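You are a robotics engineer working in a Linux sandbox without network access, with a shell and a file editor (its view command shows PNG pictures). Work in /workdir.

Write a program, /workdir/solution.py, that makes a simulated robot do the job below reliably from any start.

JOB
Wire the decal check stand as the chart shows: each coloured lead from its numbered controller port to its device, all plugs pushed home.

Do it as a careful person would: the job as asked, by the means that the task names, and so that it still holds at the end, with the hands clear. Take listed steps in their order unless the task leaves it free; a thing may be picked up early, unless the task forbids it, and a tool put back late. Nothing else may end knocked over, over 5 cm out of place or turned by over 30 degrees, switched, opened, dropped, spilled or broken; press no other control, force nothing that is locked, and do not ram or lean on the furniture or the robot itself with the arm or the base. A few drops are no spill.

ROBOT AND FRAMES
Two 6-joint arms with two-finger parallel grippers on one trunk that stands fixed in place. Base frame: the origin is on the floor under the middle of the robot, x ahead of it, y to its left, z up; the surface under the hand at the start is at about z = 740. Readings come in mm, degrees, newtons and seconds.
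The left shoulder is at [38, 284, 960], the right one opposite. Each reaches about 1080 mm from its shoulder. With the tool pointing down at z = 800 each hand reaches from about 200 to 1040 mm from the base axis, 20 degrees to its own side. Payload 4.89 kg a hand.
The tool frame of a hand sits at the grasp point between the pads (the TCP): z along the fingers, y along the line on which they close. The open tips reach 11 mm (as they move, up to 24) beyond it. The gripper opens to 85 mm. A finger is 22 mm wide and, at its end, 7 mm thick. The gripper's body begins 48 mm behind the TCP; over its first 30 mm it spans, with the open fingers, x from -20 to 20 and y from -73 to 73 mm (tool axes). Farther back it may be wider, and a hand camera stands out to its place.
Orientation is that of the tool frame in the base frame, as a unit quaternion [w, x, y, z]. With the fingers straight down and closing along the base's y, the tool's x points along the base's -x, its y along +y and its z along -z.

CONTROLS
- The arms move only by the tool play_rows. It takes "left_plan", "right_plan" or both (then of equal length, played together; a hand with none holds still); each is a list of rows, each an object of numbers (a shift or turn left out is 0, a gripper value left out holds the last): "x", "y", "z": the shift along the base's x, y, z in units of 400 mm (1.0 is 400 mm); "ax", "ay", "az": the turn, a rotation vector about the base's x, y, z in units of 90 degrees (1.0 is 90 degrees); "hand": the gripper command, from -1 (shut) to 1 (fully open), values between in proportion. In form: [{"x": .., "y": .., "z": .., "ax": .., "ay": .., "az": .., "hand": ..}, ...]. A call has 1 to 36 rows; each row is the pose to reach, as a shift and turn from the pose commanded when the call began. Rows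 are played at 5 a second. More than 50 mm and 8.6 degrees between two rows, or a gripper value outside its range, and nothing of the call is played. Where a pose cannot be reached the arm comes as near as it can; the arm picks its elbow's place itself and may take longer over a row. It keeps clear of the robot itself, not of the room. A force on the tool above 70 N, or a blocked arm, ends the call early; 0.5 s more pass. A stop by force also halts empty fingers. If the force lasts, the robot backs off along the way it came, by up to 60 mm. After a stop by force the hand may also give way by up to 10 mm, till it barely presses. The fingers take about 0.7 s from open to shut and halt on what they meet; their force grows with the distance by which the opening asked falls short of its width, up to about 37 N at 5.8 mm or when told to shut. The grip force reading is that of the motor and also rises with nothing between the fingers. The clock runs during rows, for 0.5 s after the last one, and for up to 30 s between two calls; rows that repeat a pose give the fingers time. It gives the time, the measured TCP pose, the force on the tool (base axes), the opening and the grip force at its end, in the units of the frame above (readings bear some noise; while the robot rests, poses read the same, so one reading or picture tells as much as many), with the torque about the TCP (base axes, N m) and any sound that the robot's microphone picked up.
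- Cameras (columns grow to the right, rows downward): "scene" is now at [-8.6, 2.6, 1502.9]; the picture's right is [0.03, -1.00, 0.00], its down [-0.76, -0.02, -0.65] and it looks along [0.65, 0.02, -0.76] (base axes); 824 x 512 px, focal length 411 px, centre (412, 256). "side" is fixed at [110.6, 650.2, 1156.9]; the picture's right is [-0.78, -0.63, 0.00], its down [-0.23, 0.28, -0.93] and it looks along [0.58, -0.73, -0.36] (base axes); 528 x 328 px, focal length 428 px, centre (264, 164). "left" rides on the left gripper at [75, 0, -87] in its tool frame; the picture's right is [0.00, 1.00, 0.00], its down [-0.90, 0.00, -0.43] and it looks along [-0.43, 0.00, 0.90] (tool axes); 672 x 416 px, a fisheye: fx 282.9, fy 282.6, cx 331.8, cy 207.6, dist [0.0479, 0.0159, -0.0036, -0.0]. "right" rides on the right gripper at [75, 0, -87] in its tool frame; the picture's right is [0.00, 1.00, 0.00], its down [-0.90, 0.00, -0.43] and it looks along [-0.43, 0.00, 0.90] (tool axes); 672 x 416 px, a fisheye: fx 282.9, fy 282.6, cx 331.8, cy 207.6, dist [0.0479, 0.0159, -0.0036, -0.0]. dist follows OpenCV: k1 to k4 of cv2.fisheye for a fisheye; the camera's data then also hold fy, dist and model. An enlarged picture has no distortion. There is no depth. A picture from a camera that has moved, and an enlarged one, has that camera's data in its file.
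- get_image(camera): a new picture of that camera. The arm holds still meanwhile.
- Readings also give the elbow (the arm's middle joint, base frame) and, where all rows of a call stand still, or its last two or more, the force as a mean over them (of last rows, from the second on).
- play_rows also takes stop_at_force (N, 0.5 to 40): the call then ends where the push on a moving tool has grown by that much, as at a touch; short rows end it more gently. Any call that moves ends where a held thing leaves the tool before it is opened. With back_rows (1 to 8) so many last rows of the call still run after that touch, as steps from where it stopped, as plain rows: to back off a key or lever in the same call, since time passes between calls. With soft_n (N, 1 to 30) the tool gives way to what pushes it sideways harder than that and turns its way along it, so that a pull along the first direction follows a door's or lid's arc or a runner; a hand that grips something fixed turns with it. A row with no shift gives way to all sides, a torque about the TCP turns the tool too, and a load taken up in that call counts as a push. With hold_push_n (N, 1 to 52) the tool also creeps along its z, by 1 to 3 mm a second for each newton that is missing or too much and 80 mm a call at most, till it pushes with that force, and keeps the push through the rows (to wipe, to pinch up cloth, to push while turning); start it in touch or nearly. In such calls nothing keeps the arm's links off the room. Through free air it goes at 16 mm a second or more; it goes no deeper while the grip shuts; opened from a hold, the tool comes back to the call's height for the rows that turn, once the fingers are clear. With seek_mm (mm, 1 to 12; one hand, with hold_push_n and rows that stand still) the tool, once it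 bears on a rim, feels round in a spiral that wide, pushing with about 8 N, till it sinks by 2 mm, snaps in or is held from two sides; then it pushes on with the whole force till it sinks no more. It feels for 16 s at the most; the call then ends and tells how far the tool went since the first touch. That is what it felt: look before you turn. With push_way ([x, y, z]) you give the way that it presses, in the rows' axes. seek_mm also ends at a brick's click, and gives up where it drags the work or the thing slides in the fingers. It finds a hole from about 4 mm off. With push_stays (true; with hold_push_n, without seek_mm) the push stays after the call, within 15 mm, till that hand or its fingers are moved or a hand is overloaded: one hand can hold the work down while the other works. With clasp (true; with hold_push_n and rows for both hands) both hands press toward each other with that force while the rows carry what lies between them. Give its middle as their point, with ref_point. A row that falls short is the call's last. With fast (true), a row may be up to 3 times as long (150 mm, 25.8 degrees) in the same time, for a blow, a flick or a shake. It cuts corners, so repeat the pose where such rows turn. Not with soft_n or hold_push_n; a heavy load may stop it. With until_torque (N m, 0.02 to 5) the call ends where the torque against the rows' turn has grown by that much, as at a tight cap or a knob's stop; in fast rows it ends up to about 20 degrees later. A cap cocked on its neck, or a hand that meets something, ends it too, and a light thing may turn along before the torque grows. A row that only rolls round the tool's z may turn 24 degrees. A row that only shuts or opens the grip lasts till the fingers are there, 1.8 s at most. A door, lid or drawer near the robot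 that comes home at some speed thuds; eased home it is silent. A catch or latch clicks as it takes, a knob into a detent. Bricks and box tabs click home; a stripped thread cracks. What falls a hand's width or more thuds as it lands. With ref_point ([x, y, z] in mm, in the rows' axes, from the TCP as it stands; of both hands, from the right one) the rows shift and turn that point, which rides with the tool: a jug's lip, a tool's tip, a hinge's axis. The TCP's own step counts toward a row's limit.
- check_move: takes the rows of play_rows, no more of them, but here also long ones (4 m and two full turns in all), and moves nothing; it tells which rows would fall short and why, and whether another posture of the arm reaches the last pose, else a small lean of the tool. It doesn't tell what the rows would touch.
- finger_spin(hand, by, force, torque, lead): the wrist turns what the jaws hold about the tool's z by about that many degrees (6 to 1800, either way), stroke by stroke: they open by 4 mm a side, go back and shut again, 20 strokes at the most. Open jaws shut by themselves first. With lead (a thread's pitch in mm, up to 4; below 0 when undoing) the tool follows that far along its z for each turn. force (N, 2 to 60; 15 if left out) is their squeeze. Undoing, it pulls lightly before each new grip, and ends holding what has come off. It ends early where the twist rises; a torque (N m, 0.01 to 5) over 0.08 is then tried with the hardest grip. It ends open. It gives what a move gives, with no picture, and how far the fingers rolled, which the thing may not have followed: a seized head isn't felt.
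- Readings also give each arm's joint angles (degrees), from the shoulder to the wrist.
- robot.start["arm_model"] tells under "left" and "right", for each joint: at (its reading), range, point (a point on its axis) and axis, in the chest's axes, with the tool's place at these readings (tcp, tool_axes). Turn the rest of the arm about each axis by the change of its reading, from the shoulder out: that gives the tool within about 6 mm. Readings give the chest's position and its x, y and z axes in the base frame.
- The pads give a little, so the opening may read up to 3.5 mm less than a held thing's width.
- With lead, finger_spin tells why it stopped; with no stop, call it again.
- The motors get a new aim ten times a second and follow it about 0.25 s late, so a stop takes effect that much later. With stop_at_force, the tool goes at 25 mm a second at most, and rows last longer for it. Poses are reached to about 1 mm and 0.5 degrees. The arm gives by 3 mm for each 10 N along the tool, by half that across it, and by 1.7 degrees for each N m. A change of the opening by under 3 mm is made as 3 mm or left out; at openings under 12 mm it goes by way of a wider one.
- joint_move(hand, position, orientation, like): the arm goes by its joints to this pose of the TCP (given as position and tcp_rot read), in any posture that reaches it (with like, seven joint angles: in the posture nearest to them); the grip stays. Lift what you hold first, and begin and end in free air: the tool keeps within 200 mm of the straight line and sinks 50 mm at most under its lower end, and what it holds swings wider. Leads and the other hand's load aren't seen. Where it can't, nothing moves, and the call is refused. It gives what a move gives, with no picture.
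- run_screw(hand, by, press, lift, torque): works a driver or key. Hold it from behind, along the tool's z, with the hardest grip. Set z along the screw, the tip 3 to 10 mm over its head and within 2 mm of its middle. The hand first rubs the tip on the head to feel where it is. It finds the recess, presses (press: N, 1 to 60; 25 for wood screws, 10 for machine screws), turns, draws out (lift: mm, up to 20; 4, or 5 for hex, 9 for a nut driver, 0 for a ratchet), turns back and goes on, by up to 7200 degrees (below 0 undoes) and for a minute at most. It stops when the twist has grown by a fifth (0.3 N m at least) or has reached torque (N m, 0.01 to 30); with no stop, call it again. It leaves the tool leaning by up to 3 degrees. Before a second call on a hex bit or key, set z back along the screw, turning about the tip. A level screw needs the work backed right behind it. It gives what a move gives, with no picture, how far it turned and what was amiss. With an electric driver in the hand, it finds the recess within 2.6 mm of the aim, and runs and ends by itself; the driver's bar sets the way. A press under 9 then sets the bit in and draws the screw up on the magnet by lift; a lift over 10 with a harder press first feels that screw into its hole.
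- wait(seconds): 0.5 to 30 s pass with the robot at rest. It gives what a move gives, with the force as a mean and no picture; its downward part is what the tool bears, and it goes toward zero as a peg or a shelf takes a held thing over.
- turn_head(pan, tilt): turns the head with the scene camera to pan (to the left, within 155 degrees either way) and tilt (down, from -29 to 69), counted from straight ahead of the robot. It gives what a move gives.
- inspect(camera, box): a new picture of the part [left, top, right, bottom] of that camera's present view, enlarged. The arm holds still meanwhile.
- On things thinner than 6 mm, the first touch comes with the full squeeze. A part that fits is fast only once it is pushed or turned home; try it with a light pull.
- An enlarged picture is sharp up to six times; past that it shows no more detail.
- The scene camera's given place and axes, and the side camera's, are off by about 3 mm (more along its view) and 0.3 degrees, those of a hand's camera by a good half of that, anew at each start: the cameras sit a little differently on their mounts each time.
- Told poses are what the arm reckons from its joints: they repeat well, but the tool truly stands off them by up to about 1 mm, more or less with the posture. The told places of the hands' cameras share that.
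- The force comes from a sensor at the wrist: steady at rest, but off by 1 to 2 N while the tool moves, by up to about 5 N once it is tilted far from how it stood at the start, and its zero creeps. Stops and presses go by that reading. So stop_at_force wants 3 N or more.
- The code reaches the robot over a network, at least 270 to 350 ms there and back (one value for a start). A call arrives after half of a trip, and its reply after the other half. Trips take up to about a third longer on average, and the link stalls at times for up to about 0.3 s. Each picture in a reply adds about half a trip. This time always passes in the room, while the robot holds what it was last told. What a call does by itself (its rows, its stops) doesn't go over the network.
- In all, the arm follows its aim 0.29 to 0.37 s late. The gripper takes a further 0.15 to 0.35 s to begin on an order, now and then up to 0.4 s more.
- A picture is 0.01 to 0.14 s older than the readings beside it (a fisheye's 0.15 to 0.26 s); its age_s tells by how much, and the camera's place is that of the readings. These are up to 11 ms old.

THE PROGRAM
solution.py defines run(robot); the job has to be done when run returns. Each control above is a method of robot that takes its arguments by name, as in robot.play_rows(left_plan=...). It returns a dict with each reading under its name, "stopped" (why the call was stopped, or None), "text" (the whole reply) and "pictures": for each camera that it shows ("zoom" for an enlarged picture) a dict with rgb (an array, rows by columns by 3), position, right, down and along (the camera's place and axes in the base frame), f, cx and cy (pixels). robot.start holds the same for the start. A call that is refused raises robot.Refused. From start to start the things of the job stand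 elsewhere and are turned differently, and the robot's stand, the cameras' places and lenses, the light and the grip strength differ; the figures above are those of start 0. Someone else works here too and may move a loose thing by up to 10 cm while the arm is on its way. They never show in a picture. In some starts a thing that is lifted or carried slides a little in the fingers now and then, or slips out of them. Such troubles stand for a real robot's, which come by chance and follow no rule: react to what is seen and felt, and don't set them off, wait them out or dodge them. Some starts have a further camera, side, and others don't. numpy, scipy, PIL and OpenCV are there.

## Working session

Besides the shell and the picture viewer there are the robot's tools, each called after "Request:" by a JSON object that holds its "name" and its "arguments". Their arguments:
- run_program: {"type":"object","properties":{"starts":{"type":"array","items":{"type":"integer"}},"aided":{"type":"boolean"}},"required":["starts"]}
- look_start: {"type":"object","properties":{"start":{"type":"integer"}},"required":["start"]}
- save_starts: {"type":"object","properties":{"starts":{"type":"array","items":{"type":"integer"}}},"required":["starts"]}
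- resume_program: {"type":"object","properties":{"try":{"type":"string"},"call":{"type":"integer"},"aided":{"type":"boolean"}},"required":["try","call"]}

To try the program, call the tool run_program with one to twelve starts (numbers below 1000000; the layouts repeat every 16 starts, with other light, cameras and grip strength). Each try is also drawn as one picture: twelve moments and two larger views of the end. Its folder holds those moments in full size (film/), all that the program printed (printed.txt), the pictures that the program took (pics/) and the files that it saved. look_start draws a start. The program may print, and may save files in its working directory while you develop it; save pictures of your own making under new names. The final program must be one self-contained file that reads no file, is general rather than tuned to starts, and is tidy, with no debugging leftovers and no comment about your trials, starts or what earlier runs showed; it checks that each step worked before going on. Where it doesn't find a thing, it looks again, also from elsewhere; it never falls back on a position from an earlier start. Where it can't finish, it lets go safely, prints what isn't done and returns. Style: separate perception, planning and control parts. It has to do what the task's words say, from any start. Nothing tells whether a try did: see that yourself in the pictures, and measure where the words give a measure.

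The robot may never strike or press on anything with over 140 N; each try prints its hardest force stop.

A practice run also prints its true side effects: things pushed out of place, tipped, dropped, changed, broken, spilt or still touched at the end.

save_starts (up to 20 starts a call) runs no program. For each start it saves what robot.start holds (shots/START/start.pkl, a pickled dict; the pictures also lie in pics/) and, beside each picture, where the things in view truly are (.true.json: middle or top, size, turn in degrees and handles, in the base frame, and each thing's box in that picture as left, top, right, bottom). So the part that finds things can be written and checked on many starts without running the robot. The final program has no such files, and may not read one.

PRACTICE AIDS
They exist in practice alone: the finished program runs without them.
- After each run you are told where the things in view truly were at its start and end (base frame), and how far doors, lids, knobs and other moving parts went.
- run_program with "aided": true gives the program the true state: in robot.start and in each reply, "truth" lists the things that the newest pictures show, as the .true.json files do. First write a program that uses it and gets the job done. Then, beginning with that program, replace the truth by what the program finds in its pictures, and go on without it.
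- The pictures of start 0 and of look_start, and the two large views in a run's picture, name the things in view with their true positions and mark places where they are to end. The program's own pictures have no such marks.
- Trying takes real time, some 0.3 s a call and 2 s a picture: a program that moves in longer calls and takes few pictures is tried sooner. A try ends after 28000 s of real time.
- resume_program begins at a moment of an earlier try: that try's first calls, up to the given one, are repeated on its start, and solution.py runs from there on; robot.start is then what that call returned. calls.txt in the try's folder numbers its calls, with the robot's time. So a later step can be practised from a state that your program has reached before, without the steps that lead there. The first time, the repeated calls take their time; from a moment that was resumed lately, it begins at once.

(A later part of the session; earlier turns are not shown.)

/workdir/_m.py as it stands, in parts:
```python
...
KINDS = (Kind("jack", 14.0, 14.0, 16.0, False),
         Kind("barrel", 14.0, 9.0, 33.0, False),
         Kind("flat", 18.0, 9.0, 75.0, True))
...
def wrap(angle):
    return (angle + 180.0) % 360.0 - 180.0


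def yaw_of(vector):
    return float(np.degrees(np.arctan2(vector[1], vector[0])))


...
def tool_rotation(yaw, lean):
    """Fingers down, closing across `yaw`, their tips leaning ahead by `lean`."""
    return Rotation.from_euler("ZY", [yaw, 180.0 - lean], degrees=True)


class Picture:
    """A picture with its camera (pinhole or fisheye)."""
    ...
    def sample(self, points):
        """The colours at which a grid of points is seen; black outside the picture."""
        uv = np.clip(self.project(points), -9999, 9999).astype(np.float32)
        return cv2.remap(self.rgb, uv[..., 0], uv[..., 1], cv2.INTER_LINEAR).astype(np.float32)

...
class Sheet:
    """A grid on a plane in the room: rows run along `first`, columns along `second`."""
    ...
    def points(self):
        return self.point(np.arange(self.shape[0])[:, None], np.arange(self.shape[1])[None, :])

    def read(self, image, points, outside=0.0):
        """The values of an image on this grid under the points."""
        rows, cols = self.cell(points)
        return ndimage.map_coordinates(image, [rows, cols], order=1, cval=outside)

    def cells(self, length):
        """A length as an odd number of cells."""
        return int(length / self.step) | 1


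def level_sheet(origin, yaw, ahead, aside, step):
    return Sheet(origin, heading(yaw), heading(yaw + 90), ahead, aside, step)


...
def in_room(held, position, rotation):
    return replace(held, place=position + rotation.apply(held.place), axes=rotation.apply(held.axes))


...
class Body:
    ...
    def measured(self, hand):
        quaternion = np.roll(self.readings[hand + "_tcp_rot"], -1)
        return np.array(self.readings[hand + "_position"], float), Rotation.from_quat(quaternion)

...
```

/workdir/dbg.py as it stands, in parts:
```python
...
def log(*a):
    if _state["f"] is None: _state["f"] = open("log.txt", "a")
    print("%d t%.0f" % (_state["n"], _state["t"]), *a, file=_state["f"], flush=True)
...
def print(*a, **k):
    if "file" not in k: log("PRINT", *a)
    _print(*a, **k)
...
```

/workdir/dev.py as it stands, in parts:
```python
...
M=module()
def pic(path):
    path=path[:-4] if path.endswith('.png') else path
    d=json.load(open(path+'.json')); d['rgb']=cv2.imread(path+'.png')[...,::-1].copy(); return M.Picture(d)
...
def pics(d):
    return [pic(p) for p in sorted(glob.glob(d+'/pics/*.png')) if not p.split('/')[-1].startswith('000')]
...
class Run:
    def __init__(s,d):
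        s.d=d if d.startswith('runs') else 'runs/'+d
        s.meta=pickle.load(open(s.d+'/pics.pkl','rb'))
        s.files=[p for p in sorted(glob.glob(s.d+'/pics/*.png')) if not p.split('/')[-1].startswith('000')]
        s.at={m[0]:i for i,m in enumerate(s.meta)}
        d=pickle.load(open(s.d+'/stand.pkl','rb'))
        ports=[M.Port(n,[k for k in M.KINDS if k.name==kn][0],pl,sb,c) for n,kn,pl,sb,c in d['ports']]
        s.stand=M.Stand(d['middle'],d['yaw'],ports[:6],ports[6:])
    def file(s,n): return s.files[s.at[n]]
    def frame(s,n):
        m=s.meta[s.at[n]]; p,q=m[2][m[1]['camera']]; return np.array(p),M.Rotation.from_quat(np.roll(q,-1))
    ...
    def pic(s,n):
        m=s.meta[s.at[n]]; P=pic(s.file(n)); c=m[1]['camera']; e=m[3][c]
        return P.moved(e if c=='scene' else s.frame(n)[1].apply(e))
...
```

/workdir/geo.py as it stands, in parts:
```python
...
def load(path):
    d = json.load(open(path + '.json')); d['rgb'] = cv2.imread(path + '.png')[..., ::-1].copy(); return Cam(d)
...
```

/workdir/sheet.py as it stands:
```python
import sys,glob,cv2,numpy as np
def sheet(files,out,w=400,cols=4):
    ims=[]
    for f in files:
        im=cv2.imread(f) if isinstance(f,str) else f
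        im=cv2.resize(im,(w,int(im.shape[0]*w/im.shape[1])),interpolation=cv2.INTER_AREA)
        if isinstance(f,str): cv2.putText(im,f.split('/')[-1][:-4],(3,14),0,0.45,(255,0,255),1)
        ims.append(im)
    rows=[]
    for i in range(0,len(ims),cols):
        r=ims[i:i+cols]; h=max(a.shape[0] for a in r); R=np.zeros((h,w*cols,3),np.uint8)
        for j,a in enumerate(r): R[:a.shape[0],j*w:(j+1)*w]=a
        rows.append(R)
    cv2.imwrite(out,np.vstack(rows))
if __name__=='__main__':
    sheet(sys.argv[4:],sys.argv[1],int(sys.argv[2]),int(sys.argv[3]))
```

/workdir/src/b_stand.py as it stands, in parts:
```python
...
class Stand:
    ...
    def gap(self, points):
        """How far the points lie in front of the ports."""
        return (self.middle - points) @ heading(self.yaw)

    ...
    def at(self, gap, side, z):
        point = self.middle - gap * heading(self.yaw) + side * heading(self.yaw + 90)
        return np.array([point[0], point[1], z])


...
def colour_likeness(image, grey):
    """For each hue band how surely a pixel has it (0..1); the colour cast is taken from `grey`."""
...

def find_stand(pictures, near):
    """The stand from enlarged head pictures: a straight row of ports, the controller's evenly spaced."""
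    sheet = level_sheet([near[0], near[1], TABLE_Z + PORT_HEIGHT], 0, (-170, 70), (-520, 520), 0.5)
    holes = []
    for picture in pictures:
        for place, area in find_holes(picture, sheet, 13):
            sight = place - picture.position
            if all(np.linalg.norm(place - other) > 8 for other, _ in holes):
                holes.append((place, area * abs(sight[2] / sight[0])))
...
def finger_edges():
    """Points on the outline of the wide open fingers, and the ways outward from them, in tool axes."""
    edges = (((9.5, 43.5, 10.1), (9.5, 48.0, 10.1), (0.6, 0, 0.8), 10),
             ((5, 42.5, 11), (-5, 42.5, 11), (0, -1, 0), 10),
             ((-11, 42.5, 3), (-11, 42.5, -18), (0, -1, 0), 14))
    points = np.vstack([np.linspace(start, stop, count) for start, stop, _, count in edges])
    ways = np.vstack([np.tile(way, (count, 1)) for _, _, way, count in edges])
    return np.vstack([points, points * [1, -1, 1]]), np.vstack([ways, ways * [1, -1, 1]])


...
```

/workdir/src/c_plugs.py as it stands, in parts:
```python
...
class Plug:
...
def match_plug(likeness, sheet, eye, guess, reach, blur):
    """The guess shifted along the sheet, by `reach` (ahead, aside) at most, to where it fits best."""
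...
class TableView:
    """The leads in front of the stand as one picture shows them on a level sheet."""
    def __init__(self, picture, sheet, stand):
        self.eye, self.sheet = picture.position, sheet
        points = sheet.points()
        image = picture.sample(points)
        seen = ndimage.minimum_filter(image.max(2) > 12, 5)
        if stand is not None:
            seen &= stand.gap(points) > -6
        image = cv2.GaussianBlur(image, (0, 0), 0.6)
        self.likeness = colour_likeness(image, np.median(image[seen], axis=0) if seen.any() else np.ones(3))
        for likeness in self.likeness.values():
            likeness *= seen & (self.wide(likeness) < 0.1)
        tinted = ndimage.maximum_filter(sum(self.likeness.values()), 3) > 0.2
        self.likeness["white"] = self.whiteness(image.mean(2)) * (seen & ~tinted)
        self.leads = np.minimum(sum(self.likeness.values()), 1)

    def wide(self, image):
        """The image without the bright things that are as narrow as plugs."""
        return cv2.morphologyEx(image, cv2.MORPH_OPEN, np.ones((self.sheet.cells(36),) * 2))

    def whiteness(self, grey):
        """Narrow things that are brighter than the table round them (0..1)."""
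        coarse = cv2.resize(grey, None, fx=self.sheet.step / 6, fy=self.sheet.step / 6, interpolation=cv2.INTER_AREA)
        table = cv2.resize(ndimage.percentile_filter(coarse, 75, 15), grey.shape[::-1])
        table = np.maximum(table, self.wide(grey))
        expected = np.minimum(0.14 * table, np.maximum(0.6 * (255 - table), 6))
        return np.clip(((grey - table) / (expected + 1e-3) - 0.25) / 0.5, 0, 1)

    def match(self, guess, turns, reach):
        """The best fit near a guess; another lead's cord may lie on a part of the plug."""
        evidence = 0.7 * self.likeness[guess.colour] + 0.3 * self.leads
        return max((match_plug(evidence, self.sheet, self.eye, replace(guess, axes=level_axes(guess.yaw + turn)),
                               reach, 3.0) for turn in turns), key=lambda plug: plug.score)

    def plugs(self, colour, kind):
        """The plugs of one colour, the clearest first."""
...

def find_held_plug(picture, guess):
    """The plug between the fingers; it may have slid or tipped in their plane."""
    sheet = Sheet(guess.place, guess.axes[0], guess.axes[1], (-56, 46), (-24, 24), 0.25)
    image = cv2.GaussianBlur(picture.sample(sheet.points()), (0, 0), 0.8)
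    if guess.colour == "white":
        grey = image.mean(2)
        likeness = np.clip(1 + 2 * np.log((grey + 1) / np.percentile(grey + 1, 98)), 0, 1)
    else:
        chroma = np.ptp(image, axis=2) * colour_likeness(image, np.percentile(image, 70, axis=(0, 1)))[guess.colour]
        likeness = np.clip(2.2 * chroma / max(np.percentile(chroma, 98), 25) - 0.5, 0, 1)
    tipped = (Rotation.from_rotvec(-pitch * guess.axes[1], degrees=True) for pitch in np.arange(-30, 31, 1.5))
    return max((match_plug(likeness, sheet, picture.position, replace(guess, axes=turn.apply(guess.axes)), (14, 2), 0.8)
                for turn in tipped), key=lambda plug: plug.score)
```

View /workdir/v/a.png

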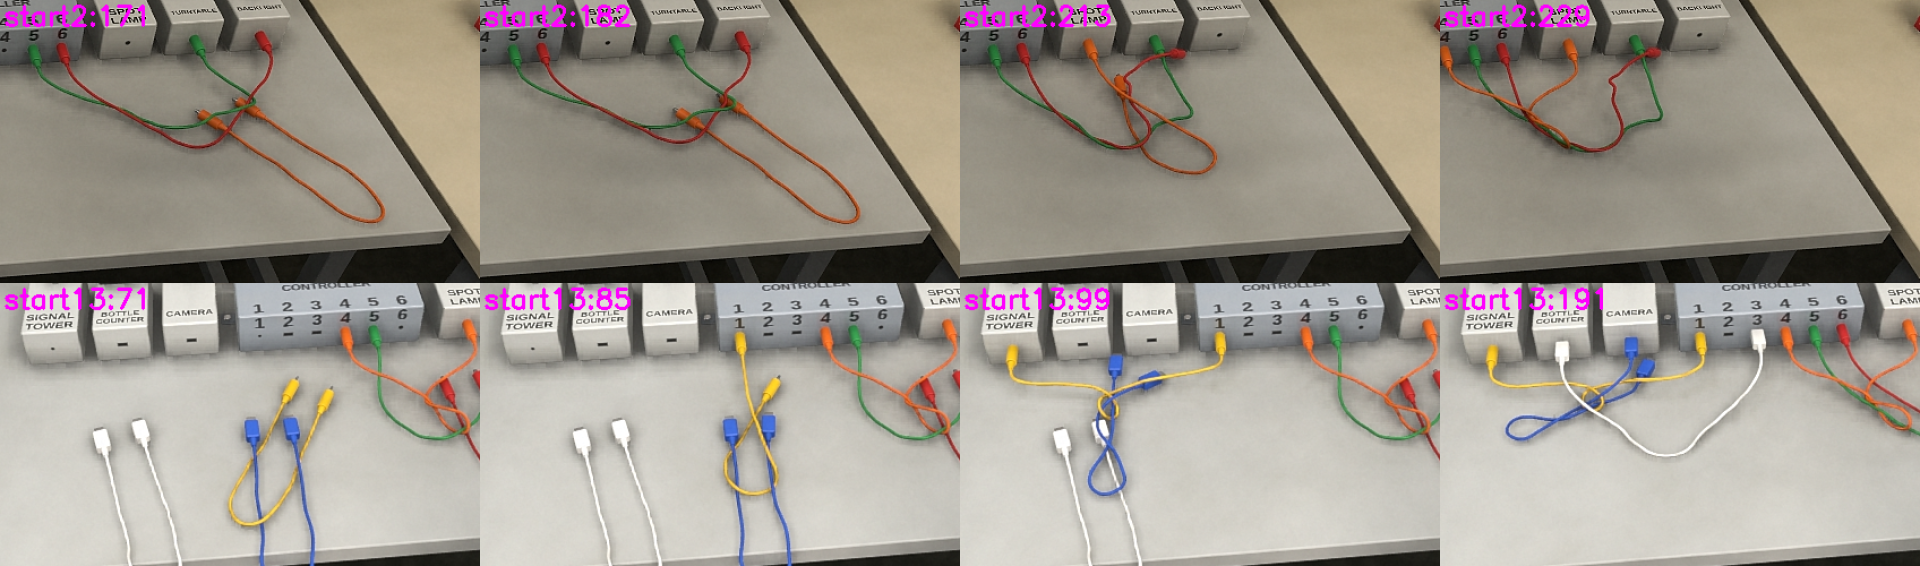

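```bash
cd /workdir && python3 - <<'E'
s=open('src/c_plugs.py').read()
old=s[s.index("def find_held_plug"):]
new='''def find_held_plug(picture, guess):
    """The plug between the fingers, by its edges; it may have slid or tipped in their plane."""
    sheet = Sheet(guess.place, guess.axes[0], guess.axes[1], (-56, 46), (-24, 24), 0.25)
    image = cv2.GaussianBlur(picture.sample(sheet.points()), (0, 0), 1.0)
    if guess.colour == "white":
        strength = np.log(image.mean(2) + 10) / 0.03
    else:
        chroma = np.ptp(image, axis=2) * colour_likeness(image, np.percentile(image, 70, axis=(0, 1)))[guess.colour]
        strength = np.log(chroma + 25) / 0.15
    edges = np.tanh(strength - cv2.GaussianBlur(strength, (0, 0), 0.8 / sheet.step))
    edges[np.abs((sheet.points() - guess.place) @ guess.axes[1]) > guess.kind.width / 2 - 1.5] = 0
    fits = []
    for pitch in np.arange(-30, 31, 1.0):
        axes = Rotation.from_rotvec(-pitch * guess.axes[1], degrees=True).apply(guess.axes)
        plug = match_plug(0.5 + edges / 2, sheet, picture.position, replace(guess, axes=axes), (12, 1), 0.8)
        doubt = (pitch / 60) ** 2 + (np.linalg.norm(plug.place - guess.place) / 25) ** 2
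        fits.append((plug.score * (1 - doubt), plug))
    return max(fits, key=lambda fit: fit[0])[1]
'''
s=s.replace(old,new)
s=s.replace('''        self.likeness["white"] = self.whiteness(image.mean(2)) * (seen & ~tinted)''','''        self.likeness["white"] = self.whiteness(image.mean(2), seen & ~tinted)''')
old=s[s.index("    def whiteness"):s.index("    def match(")]
new='''    def whiteness(self, grey, plain):
        """Narrow things that are brighter than the table round them (0..1); `plain` is what has no hue."""
        stride = self.sheet.cells(4)
        coarse = np.where(ndimage.minimum_filter(plain, self.sheet.cells(5)), grey, 255)[::stride, ::stride]
        table = cv2.resize(ndimage.median_filter(coarse, int(64 / stride / self.sheet.step) | 1), grey.shape[::-1])
        table = np.maximum(table, self.wide(grey))
        expected = np.minimum(0.16 * table, np.maximum(0.6 * (255 - table), 6))
        return np.clip(((grey - table) / (expected + 1e-3) - 0.3) / 0.5, 0, 1) * plain

'''
s=s.replace(old,new)
open('src/c_plugs.py','w').write(s)
s=open('src/b_stand.py').read()
s=s.replace("((9.5, 43.5, 10.1), (9.5, 48.0, 10.1)","((9.5, 43.5, 9.4), (9.5, 48.0, 9.4)").replace("((5, 42.5, 11), (-5, 42.5, 11)","((5, 42.5, 10.3), (-5, 42.5, 10.3)")
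open('src/b_stand.py','w').write(s)
# patch old logs with tool frames
import pickle,re,glob,numpy as np
from dev import *
a=np.radians(25.5); A=np.array([[0,1,0],[-np.cos(a),0,-np.sin(a)],[-np.sin(a),0,np.cos(a)]])
for d in glob.glob('runs/007_*'):
    r=Run(d); st=pickle.load(open('shots/%s/start.pkl'%d.split('start')[1],'rb'))
    for m in r.meta:
        h=m[1]['camera']
        if h=='scene': continue
        R0=M.Rotation.from_quat(np.roll(st[h+'_tcp_rot'],-1)); P0=M.Picture(st['pictures'][h]); off=R0.inv().apply(P0.position-st[h+'_position'])
        P=pic(r.file(m[0])); R=M.Rotation.from_matrix(P.axes.T@P0.axes@R0.as_matrix())
        m[2][h]=(P.position-R.apply(off),np.roll(R.as_quat(),1))
        m[3][h]=m[3][h]+[0,0,-0.7]
    pickle.dump(r.meta,open(d+'/pics.pkl','wb'))
E
cat > t6.py <<'E'
from dev import *
import sys
K=dict(yellow=0,green=0,orange=1,red=1,blue=2,white=2)
res=[]
for d in sys.argv[1:]:
  for d in sorted(glob.glob('runs/'+d)):
    r=Run(d); 
    for m in r.meta:
        if m[1]['camera']!='scene' and 'box' in m[1] and m[4]:
            p,R=r.frame(m[0]); T=[t for t in m[4] if 'plug' in t['name'] and np.linalg.norm(np.array(t['centre'])-p-R.apply([-3,0,18.6]))<8]
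            if not T: continue
            t=T[0]; c=t['name'].split()[0]; k=M.KINDS[K[c]]
            g=M.in_room(M.Plug(c,k,np.array([-3.3,0,18.6]),M.tool_rotation(0,3).as_matrix()),p,R)
            s=M.find_held_plug(r.pic(m[0]),g); q=s.place+(15-(13.5 if k.name=='jack' else 16))*s.axes[0]
            res.append((c,r.stand.gap(s.tip)<0,'%s:%d %.2f x%.1f z%.1f p%.0f'%(d[14:],m[0],s.score,q[0]-t['centre'][0],q[2]-t['centre'][2],np.degrees(np.arcsin(s.axes[0,2]))-(90-t['tilt']))))
for c in K:
    for h in (False,True): print(c,h,' | '.join(x[2] for x in res if x[:2]==(c,h)))
E
python3 t6.py '007_*'
cat > t7.py <<'E'
from dev import *
import sys
out=[]
for d in sys.argv[1:]:
  for d in sorted(glob.glob('runs/'+d)):
    r=Run(d); st=r.stand; line=[]
    for m in r.meta:
        if m[0]<15 or not m[4] or (m[1]['camera']!='scene' and 'box' in m[1]): continue
        T=[t for t in m[4] if t['name']=='white plug' and t['centre'][2]<755]
        if m[1]['camera']=='scene': sh=M.level_sheet(st.at(0,0,747),st.yaw,(-340,10),(-560,560),1.0)
        else:
            p,R=r.frame(m[0]); T=[t for t in T if np.linalg.norm((p-t['centre'])[:2])<15]
            if not T: continue
            sh=M.level_sheet(np.array(T[0]['centre']),M.yaw_of(R.apply([0,1,0]))-90,(-100,60),(-80,80),0.5)
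        if not T: continue
        P=r.pic(m[0]); v=M.TableView(P,sh,st); F=v.plugs('white',M.KINDS[2])
        good=[max([p.score for p in F if np.linalg.norm(p.place-t['centre'])<7 and abs(M.wrap(p.yaw-t['yaw']-90))<10],default=0) for t in T]
        bad=[round(p.score,2) for p in F if all(np.linalg.norm((p.place-t['centre'])[:2])>35 for t in m[4] if t['name']=='white plug')]
        line.append('%d%s %.2f%s'%(m[0],m[1]['camera'][0],min(good),bad or ''))
        if (bad or min(good)<0.3 or m[0] in(141,99)) and m[1]['camera']=='scene':
            im=P.sample(v.sheet.points())[...,::-1].astype(np.uint8).copy(); im[v.likeness['white']>0.5]=(255,255,0); out.append(im[::-1,::-1])
    print(d,' | '.join(line))
if out: sheet(out[:4],'v/a.png',900,2)
E
python3 t7.py '007_*';  python3 t4.py | grep -oE "^start[0-9]+|w 0\.[0-9]+(\([^)]*\))?" | tr '\n' ' '
```

```text
yellow False 13:78 0.25 x0.4 z-0.5 p0 | 13:92 0.15 x0.3 z0.3 p-1 | 15:50 0.11 x0.6 z0.1 p0 | 2:78 0.23 x1.8 z-0.8 p2 | 2:164 0.14 x-2.4 z4.5 p-7
yellow True 13:81 0.25 x1.0 z0.0 p-1 | 13:95 0.16 x1.1 z0.2 p-1 | 15:53 0.24 x1.2 z0.7 p-1 | 2:81 0.22 x2.1 z-0.5 p1 | 2:167 0.16 x-1.5 z5.1 p-12
green False 0:22 0.19 x1.9 z-0.3 p0 | 0:36 0.16 x1.9 z-0.0 p-0 | 13:22 0.17 x0.2 z0.3 p-1 | 13:36 0.16 x0.7 z-0.5 p0 | 15:64 0.19 x0.9 z-0.3 p-1 | 2:22 0.18 x0.7 z0.4 p1 | 2:36 0.15 x1.5 z-0.2 p-1
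green True 0:25 0.19 x2.1 z0.2 p-3 | 0:39 0.17 x2.1 z-0.0 p-2 | 13:25 0.17 x1.2 z0.1 p-3 | 13:39 0.17 x1.7 z-0.6 p-3 | 15:67 0.19 x1.3 z0.1 p-2 | 2:25 0.16 x2.0 z-0.1 p-2 | 2:39 0.15 x1.9 z-0.1 p-2
orange False 13:50 0.23 x-0.3 z-0.1 p-1 | 13:64 0.15 x0.3 z-0.2 p0 | 2:206 0.21 x-0.7 z0.8 p0 | 2:222 0.15 x-1.3 z2.9 p-4
orange True 13:53 0.23 x0.6 z-0.1 p-1 | 13:67 0.17 x1.0 z-0.3 p-2 | 2:209 0.22 x0.4 z0.6 p-5 | 2:225 0.15 x-1.1 z2.9 p-8
red False 
red True 
blue False 13:106 0.14 x-1.8 z3.5 p-9 | 13:111 0.14 x-2.5 z3.3 p-7 | 13:184 0.13 x2.9 z-2.3 p-11 | 2:50 0.20 x2.1 z0.1 p-1 | 2:64 0.19 x1.0 z-0.8 p-0
blue True 13:109 0.15 x-1.7 z3.2 p-6 | 13:114 0.14 x-1.8 z2.4 p10 | 13:187 0.13 x2.6 z-2.4 p-3 | 2:53 0.20 x1.5 z0.1 p-0 | 2:67 0.17 x1.4 z-0.3 p-1
white False 0:50 0.14 x-0.5 z0.8 p-1 | 13:156 0.23 x0.9 z-0.1 p-1 | 13:170 0.22 x-0.1 z0.7 p-1 | 15:78 0.23 x-0.1 z0.4 p1 | 2:120 0.22 x1.8 z-1.0 p4 | 2:134 0.20 x1.1 z-0.4 p1
white True 13:159 0.24 x0.7 z0.5 p-1 | 13:173 0.23 x0.3 z0.2 p-1 | 15:81 0.23 x0.0 z-0.1 p-6 | 2:123 0.23 x2.1 z-0.9 p3 | 2:137 0.21 x1.2 z-0.1 p-1
runs/007_start0 15s 0.37 | 29s 0.34 | 43s 0.37 | 45l 0.76
runs/007_start13 15s 0.55 | 29s 0.54 | 43s 0.55 | 57s 0.54 | 71s 0.54 | 85s 0.54 | 99s 0.00 | 121s 0.60 | 135s 0.60 | 149s 0.59 | 151l 0.77 | 163s 0.00 | 165r 0.59
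runs/007_start15 15s 0.53 | 29s 0.53 | 43s 0.53 | 57s 0.53 | 71s 0.52 | 73l 0.61[0.26, 0.19] | 85s 0.59 | 87r 0.64
runs/007_start2 15s 0.52 | 29s 0.52 | 43s 0.51 | 57s 0.48 | 71s 0.52 | 85s 0.51 | 99s 0.52 | 113s 0.52 | 115l 0.74 | 127s 0.38 | 129r 0.68
start1 w 0.37(2,-0,3) w 0.35(1,-0,3) w 0.75(-1,1,0) w 0.55(-0,2,0) start12 w 0.48(2,1,3) w 0.43(2,2,3) w 0.81(-1,-2,0) w 0.70(-0,-2,0) start13 w 0.61(1,-3,1) w 0.60(1,-3,-2) w 0.77(1,1,1) w 0.64(-0,-1,-2) start14 w 0.54(3,2,0) w 0.54(3,2,-1) w 0.68(-1,1,-1) w 0.65(-1,2,0) start2 w 0.59(2,-1,-1) w 0.56(2,-1,-1) w 0.78(1,-0,-1) w 0.60(-0,-0,-1) start4 w 0.39(1,-0,0) w 0.37(1,-0,0) w 0.69(-3,-0,0) w 0.42(-3,2,0) start5 w 0.62(-1,-0,1) w 0.21(-1,-0,1) w 0.81(-3,1,1) w 0.40(-3,0,1) start8 w 0.46(-2,1,2) w 0.46(-2,2,2) w 0.79(-3,1,-1) w 0.74(-2,1,2) w 0.20(-37,7,-112) start9 w 0.45(2,0,2) w 0.40(2,1,-1) w 0.78(2,-1,-1) w 0.57(2,-2,-1) 
```

```bash
cd /workdir && wc -l src/*.py && cat src/a_head.py src/b_stand.py
```

```text
  155 src/a_head.py
  297 src/b_stand.py
  155 src/c_plugs.py
  116 src/d_plan.py
  117 src/e_control.py
  242 src/f_job.py
 1082 total
"""Wire the decal check stand: each coloured lead from its controller port to its device.

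Parts: geometry, perception (pictures -> things), planning (things -> grasps and their order),
control (arm motions) and the job that ties them together. Units are mm, degrees and newtons.
"""
from collections import Counter
from copy import copy
from dataclasses import dataclass, field, replace
from functools import lru_cache

import cv2
import numpy as np
from scipy import ndimage
from scipy.optimize import least_squares, linear_sum_assignment
from scipy.spatial.transform import Rotation

TABLE_Z = 740.0
PORT_HEIGHT = 30.0          # of a port's middle over the table; the hand cameras measure it anew
BOX_HEIGHT = 60.0
PORT_COUNT = 6
BODY_LENGTH = 30.0          # the part of a plug that is gripped
BODY_HEIGHT = 14.0
SLEEVE_LENGTH = 11.0        # the tapered part between body and cord
CORD_WIDTH = 4.0
HANDS = ("left", "right")
UP = np.array([0.0, 0.0, 1.0])

# Hue bands of the leads in degrees; the white lead is told by its brightness.
HUES = {"red": (-25, 10), "orange": (10, 35), "yellow": (35, 72), "green": (95, 175), "blue": (200, 255)}
COLOURS = (*HUES, "white")


@dataclass(frozen=True)
class Kind:
    """A kind of connector: the plug's body and metal nose, and the area of its port."""
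    name: str
    width: float
    nose: float
    port_area: float
    flat: bool


KINDS = (Kind("jack", 14.0, 14.0, 16.0, False),
         Kind("barrel", 14.0, 9.0, 33.0, False),
         Kind("flat", 18.0, 9.0, 75.0, True))


# ---------------------------------------------------------------------------- geometry

def heading(yaw):
    """The level unit vector at this angle from the base's x."""
    return np.array([np.cos(np.radians(yaw)), np.sin(np.radians(yaw)), 0.0])


def wrap(angle):
    return (angle + 180.0) % 360.0 - 180.0


def yaw_of(vector):
    return float(np.degrees(np.arctan2(vector[1], vector[0])))


def level_axes(yaw, pitch=0.0):
    """Rows ahead, left and up of a thing that points along `yaw`, its nose raised by `pitch`."""
    return Rotation.from_euler("ZY", [yaw, -pitch], degrees=True).as_matrix().T


def tool_rotation(yaw, lean):
    """Fingers down, closing across `yaw`, their tips leaning ahead by `lean`."""
    return Rotation.from_euler("ZY", [yaw, 180.0 - lean], degrees=True)


class Picture:
    """A picture with its camera (pinhole or fisheye)."""

    def __init__(self, data):
        self.rgb = np.ascontiguousarray(data["rgb"])
        self.position = np.array(data["position"], float)
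        u, _, vt = np.linalg.svd(np.array([data["right"], data["down"], data["along"]], float))
        self.axes = u @ vt
        self.focal = np.array([data["f"], data.get("fy", data["f"])], float)
        self.centre = np.array([data["cx"], data["cy"]], float)
        self.dist = np.array(data["dist"], float) if data.get("model") == "fisheye" else None
        self.size = np.array(self.rgb.shape[1::-1])

    def moved(self, shift):
        picture = copy(self)
        picture.position = self.position + shift
        return picture

    def project(self, points):
        q = (np.asarray(points, float) - self.position) @ self.axes.T
        if self.dist is None:
            return q[..., :2] / np.maximum(q[..., 2:], 1e-3) * self.focal + self.centre
        r = np.hypot(q[..., 0], q[..., 1]) + 1e-9
        theta = np.arctan2(r, q[..., 2])
        bent = theta * np.polyval([*self.dist[::-1], 1.0], theta * theta)
        return q[..., :2] * (bent / r)[..., None] * self.focal + self.centre

    def sample(self, points):
        """The colours at which a grid of points is seen; black outside the picture."""
        uv = np.clip(self.project(points), -9999, 9999).astype(np.float32)
        return cv2.remap(self.rgb, uv[..., 0], uv[..., 1], cv2.INTER_LINEAR).astype(np.float32)

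    def box_round(self, points):
        uv = self.project(points)
        low = np.clip(uv.min(0), 0, self.size - 20)
        high = np.clip(uv.max(0), low + 20, self.size)
        return [int(v) for v in (*low, *high)]


class Sheet:
    """A grid on a plane in the room: rows run along `first`, columns along `second`."""

    def __init__(self, origin, first, second, first_range, second_range, step):
        self.first, self.second, self.step = np.asarray(first), np.asarray(second), step
        self.corner = np.asarray(origin) + first_range[0] * self.first + second_range[0] * self.second
        self.shape = tuple(int(round((r[1] - r[0]) / step)) + 1 for r in (first_range, second_range))

    def point(self, row, col):
        row, col = np.asarray(row, float)[..., None], np.asarray(col, float)[..., None]
        return self.corner + self.step * (row * self.first + col * self.second)

    def cell(self, points):
        offset = (np.asarray(points, float) - self.corner) / self.step
        return offset @ self.first, offset @ self.second

    def behind(self, points, eye):
        """Where the lines of sight from `eye` through the points meet the sheet."""
        normal = np.cross(self.first, self.second)
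        sight = np.asarray(points, float) - eye
        return eye + sight * ((self.corner - eye) @ normal / (sight @ normal))[..., None]

    def points(self):
        return self.point(np.arange(self.shape[0])[:, None], np.arange(self.shape[1])[None, :])

    def read(self, image, points, outside=0.0):
        """The values of an image on this grid under the points."""
        rows, cols = self.cell(points)
        return ndimage.map_coordinates(image, [rows, cols], order=1, cval=outside)

    def cells(self, length):
        """A length as an odd number of cells."""
        return int(length / self.step) | 1


def level_sheet(origin, yaw, ahead, aside, step):
    return Sheet(origin, heading(yaw), heading(yaw + 90), ahead, aside, step)


def block_corners(origin, yaw, ahead, aside, up):
    return np.array([origin + a * heading(yaw) + s * heading(yaw + 90) + u * UP
                     for a in ahead for s in aside for u in up])


# ---------------------------------------------------------------------------- perception: the stand

@dataclass(eq=False)
class Port:
    name: str
    kind: Kind
    place: np.ndarray                               # as the head sees it
    seen_by: dict = field(default_factory=dict)     # hand -> place as that hand's camera sees it
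    colour: str = ""
    done: bool = False


@dataclass
class Stand:
    """The row of ports; `yaw` points into them."""
    middle: np.ndarray
    yaw: float
    controller: list
    devices: list

    @property
    def ports(self):
        return self.controller + self.devices

    def gap(self, points):
        """How far the points lie in front of the ports."""
        return (self.middle - points) @ heading(self.yaw)

    def side(self, points):
        """How far the points lie to the left of the stand's middle."""
        return (points - self.middle) @ heading(self.yaw + 90)

    def at(self, gap, side, z):
        point = self.middle - gap * heading(self.yaw) + side * heading(self.yaw + 90)
        return np.array([point[0], point[1], z])


def darkness(image, size):
    """How much darker than its surroundings each pixel of a mark under `size` pixels is (0..1)."""
    grey = cv2.GaussianBlur(image.mean(2), (0, 0), 0.8)
    ground = cv2.morphologyEx(grey, cv2.MORPH_CLOSE, np.ones((size, size), np.uint8))
    return (ground - grey) / (ground + 1.0)


def colour_likeness(image, grey):
    """For each hue band how surely a pixel has it (0..1); the colour cast is taken from `grey`."""
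    balanced = np.ascontiguousarray(image / np.maximum(grey, 1.0), dtype=np.float32)
    hue, saturation, value = cv2.split(cv2.cvtColor(balanced, cv2.COLOR_RGB2HSV))
    hue = np.where(hue > 300, hue - 360, hue)
    vivid = np.clip((saturation - 0.22) / 0.32, 0, 1) * (saturation * value > 0.1)
    return {name: vivid * ((hue >= low) & (hue < high)) for name, (low, high) in HUES.items()}


def find_controller(picture):
    """Places where the blue-grey controller may stand, the likeliest first."""
    sheet = level_sheet((TABLE_Z + BOX_HEIGHT - 10) * UP, 0, (300, 1300), (-800, 800), 5.0)
    image = cv2.GaussianBlur(picture.sample(sheet.points()), (0, 0), 1) + 1
    light = image.mean(2)
    lit = light > 0.6 * np.percentile(light, 75)
    blueness = (image[..., 2] - image[..., 0]) / (image[..., 2] + image[..., 0])
    blueness -= np.median(blueness[lit])
    tinted = (lit & (blueness > 0.03) & (blueness < 0.17)).astype(np.float32)
    score = cv2.blur(tinted, (52, 22)) - 0.8 * cv2.blur(tinted, (110, 60))
    places = []
    while len(places) < 2 and score.max() > 0.3:
        row, col = np.unravel_index(score.argmax(), score.shape)
        places.append(sheet.point(row, col))
        score[max(row - 25, 0):row + 25, max(col - 40, 0):col + 40] = 0
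    return places


def find_holes(picture, sheet, tallest):
    """Small lone dark marks on a sheet whose columns run along the row of ports: (place, area)."""
    image = picture.sample(sheet.points())
    dark = darkness(image, sheet.cells(tallest + 4))
    dark[ndimage.maximum_filter(image.max(2) == 0, 7)] = 0
    labels, _ = ndimage.label(dark > 0.2)
    holes, pad, beside = [], sheet.cells(1.5), sheet.cells(8)
    for index, (rows, cols) in enumerate(ndimage.find_objects(labels), 1):
        height, width = (rows.stop - rows.start) * sheet.step, (cols.stop - cols.start) * sheet.step
        if not (2 <= height <= tallest and 2.5 <= width <= 19) or min(rows.start, cols.start) < pad:
            continue
        band = labels[rows, max(cols.start - beside, 0):cols.stop + beside]
        if np.mean((band != 0) & (band != index)) > 0.03 or np.mean(labels[rows, cols] == index) < 0.55:
            continue
        patch = dark[rows.start - pad:rows.stop + pad, cols.start - pad:cols.stop + pad]
        if patch.max() < 0.3:
            continue
        weight = np.clip((patch / patch.max() - 0.35) / 0.3, 0, 1)
        row, col = ndimage.center_of_mass(weight)
        holes.append((sheet.point(rows.start - pad + row, cols.start - pad + col),
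                      weight.sum() * sheet.step ** 2))
    return holes


def find_stand(pictures, near):
    """The stand from enlarged head pictures: a straight row of ports, the controller's evenly spaced."""
    sheet = level_sheet([near[0], near[1], TABLE_Z + PORT_HEIGHT], 0, (-170, 70), (-520, 520), 0.5)
    holes = []
    for picture in pictures:
        for place, area in find_holes(picture, sheet, 13):
            sight = place - picture.position
            if all(np.linalg.norm(place - other) > 8 for other, _ in holes):
                holes.append((place, area * abs(sight[2] / sight[0])))
    holes.sort(key=lambda hole: -hole[0][1])
    places = np.array([place for place, _ in holes])
    for i, j in zip(*np.triu_indices(len(holes), 2 * PORT_COUNT - 1)):
        yaw = yaw_of(places[i] - places[j]) - 90
        row = np.flatnonzero(np.abs((places - places[i]) @ heading(yaw)) < 3.5)
        if len(row) != 2 * PORT_COUNT:
            continue
        steps = np.linalg.norm(np.diff(places[row], axis=0), axis=1)
        runs = np.lib.stride_tricks.sliding_window_view(steps, PORT_COUNT - 1)
        first = int(np.argmin(runs.max(1)))
        if np.ptp(runs[first]) > 4:
            continue
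        ports = [Port("", min(KINDS, key=lambda kind: abs(np.log(kind.port_area / holes[k][1]))), places[k])
                 for k in row]
        controller, devices = ports[first:first + PORT_COUNT], ports[:first] + ports[first + PORT_COUNT:]
        if sorted(p.kind.name for p in controller) != sorted(p.kind.name for p in devices):
            continue
        for number, (port, device) in enumerate(zip(controller, devices), 1):
            port.name, device.name = f"controller port {number}", f"device {number} from the left"
        return Stand(np.mean([p.place for p in controller], axis=0), yaw, controller, devices)
    return None


def locate_ports(stand, pictures):
    """The ports' places by triangulation from one hand's pictures, or None."""
    across = heading(stand.yaw + 90)
    origins, holes = [], []
    for picture in pictures:
        origin = stand.at(0, stand.side(picture.position), stand.middle[2])
        for place, _ in find_holes(picture, Sheet(origin, UP, across, (-24, 24), (-240, 240), 0.4), 9.5):
            origins.append(picture.position)
            holes.append(place)
    if len(holes) < 6:
        return None
    origins, ways = np.array(origins), np.array(holes) - origins
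    level = origins + ways * ((stand.middle[2] - origins[:, 2]) / ways[:, 2])[:, None]
    offsets = level[:, None] - [port.place for port in stand.ports]
    index = np.linalg.norm(offsets, axis=2).argmin(1)
    offsets = offsets[np.arange(len(index)), index]
    apart = np.abs((offsets[:, None] - offsets) @ level_axes(stand.yaw).T)
    agree = (apart[..., 0] < 5) & (apart[..., 1] < 14)
    kept = agree[agree.sum(1).argmax()]
    index, origins, ways = index[kept], origins[kept], ways[kept] / np.linalg.norm(ways[kept], axis=1)[:, None]
    if len(index) < 6 or np.sum(np.bincount(index) > 1) < 2:
        return None
    sides = np.array([stand.side(port.place) for port in stand.ports])

    def places(x):
        return (stand.middle + x[:3] @ [heading(stand.yaw), across, UP]
                + np.outer(sides * (1 + x[4] / 300) + x[5:], heading(stand.yaw + 90 + x[3])))

    def misses(x):
        return np.r_[np.cross(places(x)[index] - origins, ways).ravel(), 0.15 * x[5:], 0.05 * x[4]]

    fit = least_squares(misses, np.zeros(5 + len(sides)), loss="soft_l1", f_scale=0.4)
    miss = np.linalg.norm(fit.fun[:3 * len(index)].reshape(-1, 3), axis=1)
    return places(fit.x) if np.percentile(miss, 80) < 1.0 else None


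# ---------------------------------------------------------------------------- perception: the chart

def lettering(dark):
    """The print in a darkness image as one strip of fixed size: its words in reading order, or None."""
    ink = dark > 0.45 * dark.max()
    lines = [line for line, in ndimage.find_objects(ndimage.label(ink.mean(1) > 0.04)[0])]
    if not lines or dark.max() < 0.25:
        return None
    tallest = max(line.stop - line.start for line in lines)
    strips = []
    for line in lines:
        height = line.stop - line.start
        if height < 0.6 * tallest:
            continue
        used = ndimage.binary_closing(np.pad(ink[line].any(0), height), np.ones(max(height // 5, 1)))
        strip = dark[line][:, used[height:-height]]
        strips.append(cv2.resize(strip, (max(16 * strip.shape[1] // height, 1), 16), interpolation=cv2.INTER_AREA))
    strip = cv2.GaussianBlur(cv2.resize(np.hstack(strips), (128, 16), interpolation=cv2.INTER_AREA), (0, 0), 1.5)
    strip = strip - strip.mean(1, keepdims=True)
    return strip / (np.linalg.norm(strip) + 1e-9)


def read_label(stand, device, pictures):
    """The name that is printed on top of a device."""
    origin = device.place + (BOX_HEIGHT - PORT_HEIGHT) * UP
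    picture = min(pictures, key=lambda p: np.abs(p.project(origin) / p.size - 0.5).max())
    sheet = Sheet(origin, -heading(stand.yaw), -heading(stand.yaw + 90), (-50, -2), (-38, 38), 0.25)
    dark = darkness(picture.sample(sheet.points()), sheet.cells(5))
    labels, _ = ndimage.label(dark > 0.45 * dark.max())
    for index in np.unique(np.r_[labels[0], labels[:, 0], labels[:, -1]]):
        if index:
            dark[labels == index] = 0
    return lettering(dark)


def chart_bars(image):
    """The drawn leads that have a hue: (colour, left end, right end) in pixels, from the top down."""
    bars = []
    for colour, likeness in colour_likeness(image, np.median(image, axis=(0, 1))).items():
        labels, _ = ndimage.label(likeness > 0.25)
        found = []
        for index, (rows, cols) in enumerate(ndimage.find_objects(labels), 1):
            width = cols.stop - cols.start
            if width > 0.1 * image.shape[1] and width > 3.5 * (rows.stop - rows.start):
                v, u = np.nonzero(labels == index)
                line = np.polyfit(u, v, 1)
                found.append((width, [np.array([x, np.polyval(line, x)]) for x in (u.min(), u.max())]))
        if found:
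            bars.append((colour, *max(found, key=lambda bar: bar[0])[1]))
    return sorted(bars, key=lambda bar: bar[2][1])


def read_chart(picture):
    """The chart's rows from port 1 on: (colour, the device's name as lettering), or None."""
    image = cv2.GaussianBlur(picture.rgb.astype(np.float32), (0, 0), 0.7)
    bars = chart_bars(image)
    if len(bars) != len(HUES):
        return None
    drops = np.diff([right[1] for _, _, right in bars])
    slots = np.r_[0, np.cumsum(np.round(drops / np.median(drops)))].astype(int)
    if slots[-1] >= PORT_COUNT:
        return None
    ends = np.polyfit(slots, [np.r_[left, right] for _, left, right in bars], 2)

    def row_darkness(slot, start, stop):
        """A strip along a row, from `start` to `stop` bar lengths beyond the bar's right end."""
        left, right = np.polyval(ends, slot).reshape(2, 2)
        down = np.polyval(ends, slot + 0.5)[2:] - np.polyval(ends, slot - 0.5)[2:]
        grid = (right + np.linspace(start, stop, 420)[None, :, None] * (right - left)
                + np.linspace(-0.42, 0.42, 64)[:, None, None] * down).astype(np.float32)
        return darkness(cv2.remap(image, grid[..., 0], grid[..., 1], cv2.INTER_LINEAR,
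                                  borderMode=cv2.BORDER_REPLICATE), 15)

    free = [s for s in range(slots[-1] - PORT_COUNT + 1, PORT_COUNT) if s not in slots]
    white = max(free, key=lambda s: np.median(row_darkness(s, -0.8, -0.2), axis=1).max())
    rows = sorted([(white, "white"), *zip(slots, (bar[0] for bar in bars))])
    chart = [(colour, lettering(row_darkness(slot, 0.025, 0.86))) for slot, colour in rows]
    return None if any(name is None for _, name in chart) else chart


def assign_colours(stand, chart, labels):
    """Give each port its lead's colour by matching the chart's names to the devices' labels."""
    if chart is None or any(label is None for label in labels):
        return False
    likeness = np.array([[max(np.sum(name * np.roll(label, shift, 1)) for shift in range(-2, 3))
                          - 2.0 * (port.kind != device.kind)
                          for device, label in zip(stand.devices, labels)]
                         for port, (_, name) in zip(stand.controller, chart)])
    rows, cols = linear_sum_assignment(-likeness)
    if likeness[rows, cols].min() < -1 or likeness[rows, cols].mean() < 0.45:
        return False
    for row, col in zip(rows, cols):
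        stand.controller[row].colour = stand.devices[col].colour = chart[row][0]
    return True




# ---------------------------------------------------------------------------- perception: the hand cameras

def finger_edges():
    """Points on the outline of the wide open fingers, and the ways outward from them, in tool axes."""
    edges = (((9.5, 43.5, 9.4), (9.5, 48.0, 9.4), (0.6, 0, 0.8), 10),
             ((5, 42.5, 10.3), (-5, 42.5, 10.3), (0, -1, 0), 10),
             ((-11, 42.5, 3), (-11, 42.5, -18), (0, -1, 0), 14))
    points = np.vstack([np.linspace(start, stop, count) for start, stop, _, count in edges])
    ways = np.vstack([np.tile(way, (count, 1)) for _, _, way, count in edges])
    return np.vstack([points, points * [1, -1, 1]]), np.vstack([ways, ways * [1, -1, 1]])


def camera_error(views):
    """How far a hand's camera sits from its told place (tool axes), by where it sees the fingers.

    `views` holds (picture, tool position, tool rotation).
    """
    points, ways = finger_edges()
    greys = [np.log(cv2.GaussianBlur(picture.rgb.mean(2), (0, 0), 0.8) + 60) for picture, _, _ in views]

    def contrast(errors):
        total = 0.0
        for (picture, position, rotation), grey in zip(views, greys):
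            outside, inside = (
                ndimage.map_coordinates(grey, picture.project(
                    position + (points + side * ways - errors[:, None]) @ rotation.as_matrix().T).T[::-1], order=1)
                for side in (0.4, -0.4))
            total = total + np.minimum(outside - inside, 0.5).mean(0)
        return total

    best = np.zeros(3)
    for reach, step in ((6.0, 0.5), (0.7, 0.1)):
        line = np.arange(-reach, reach + step / 2, step)
        errors = best + np.stack(np.meshgrid(line, line, line), -1).reshape(-1, 3)
        best = errors[contrast(errors).argmax()]
    return best
```

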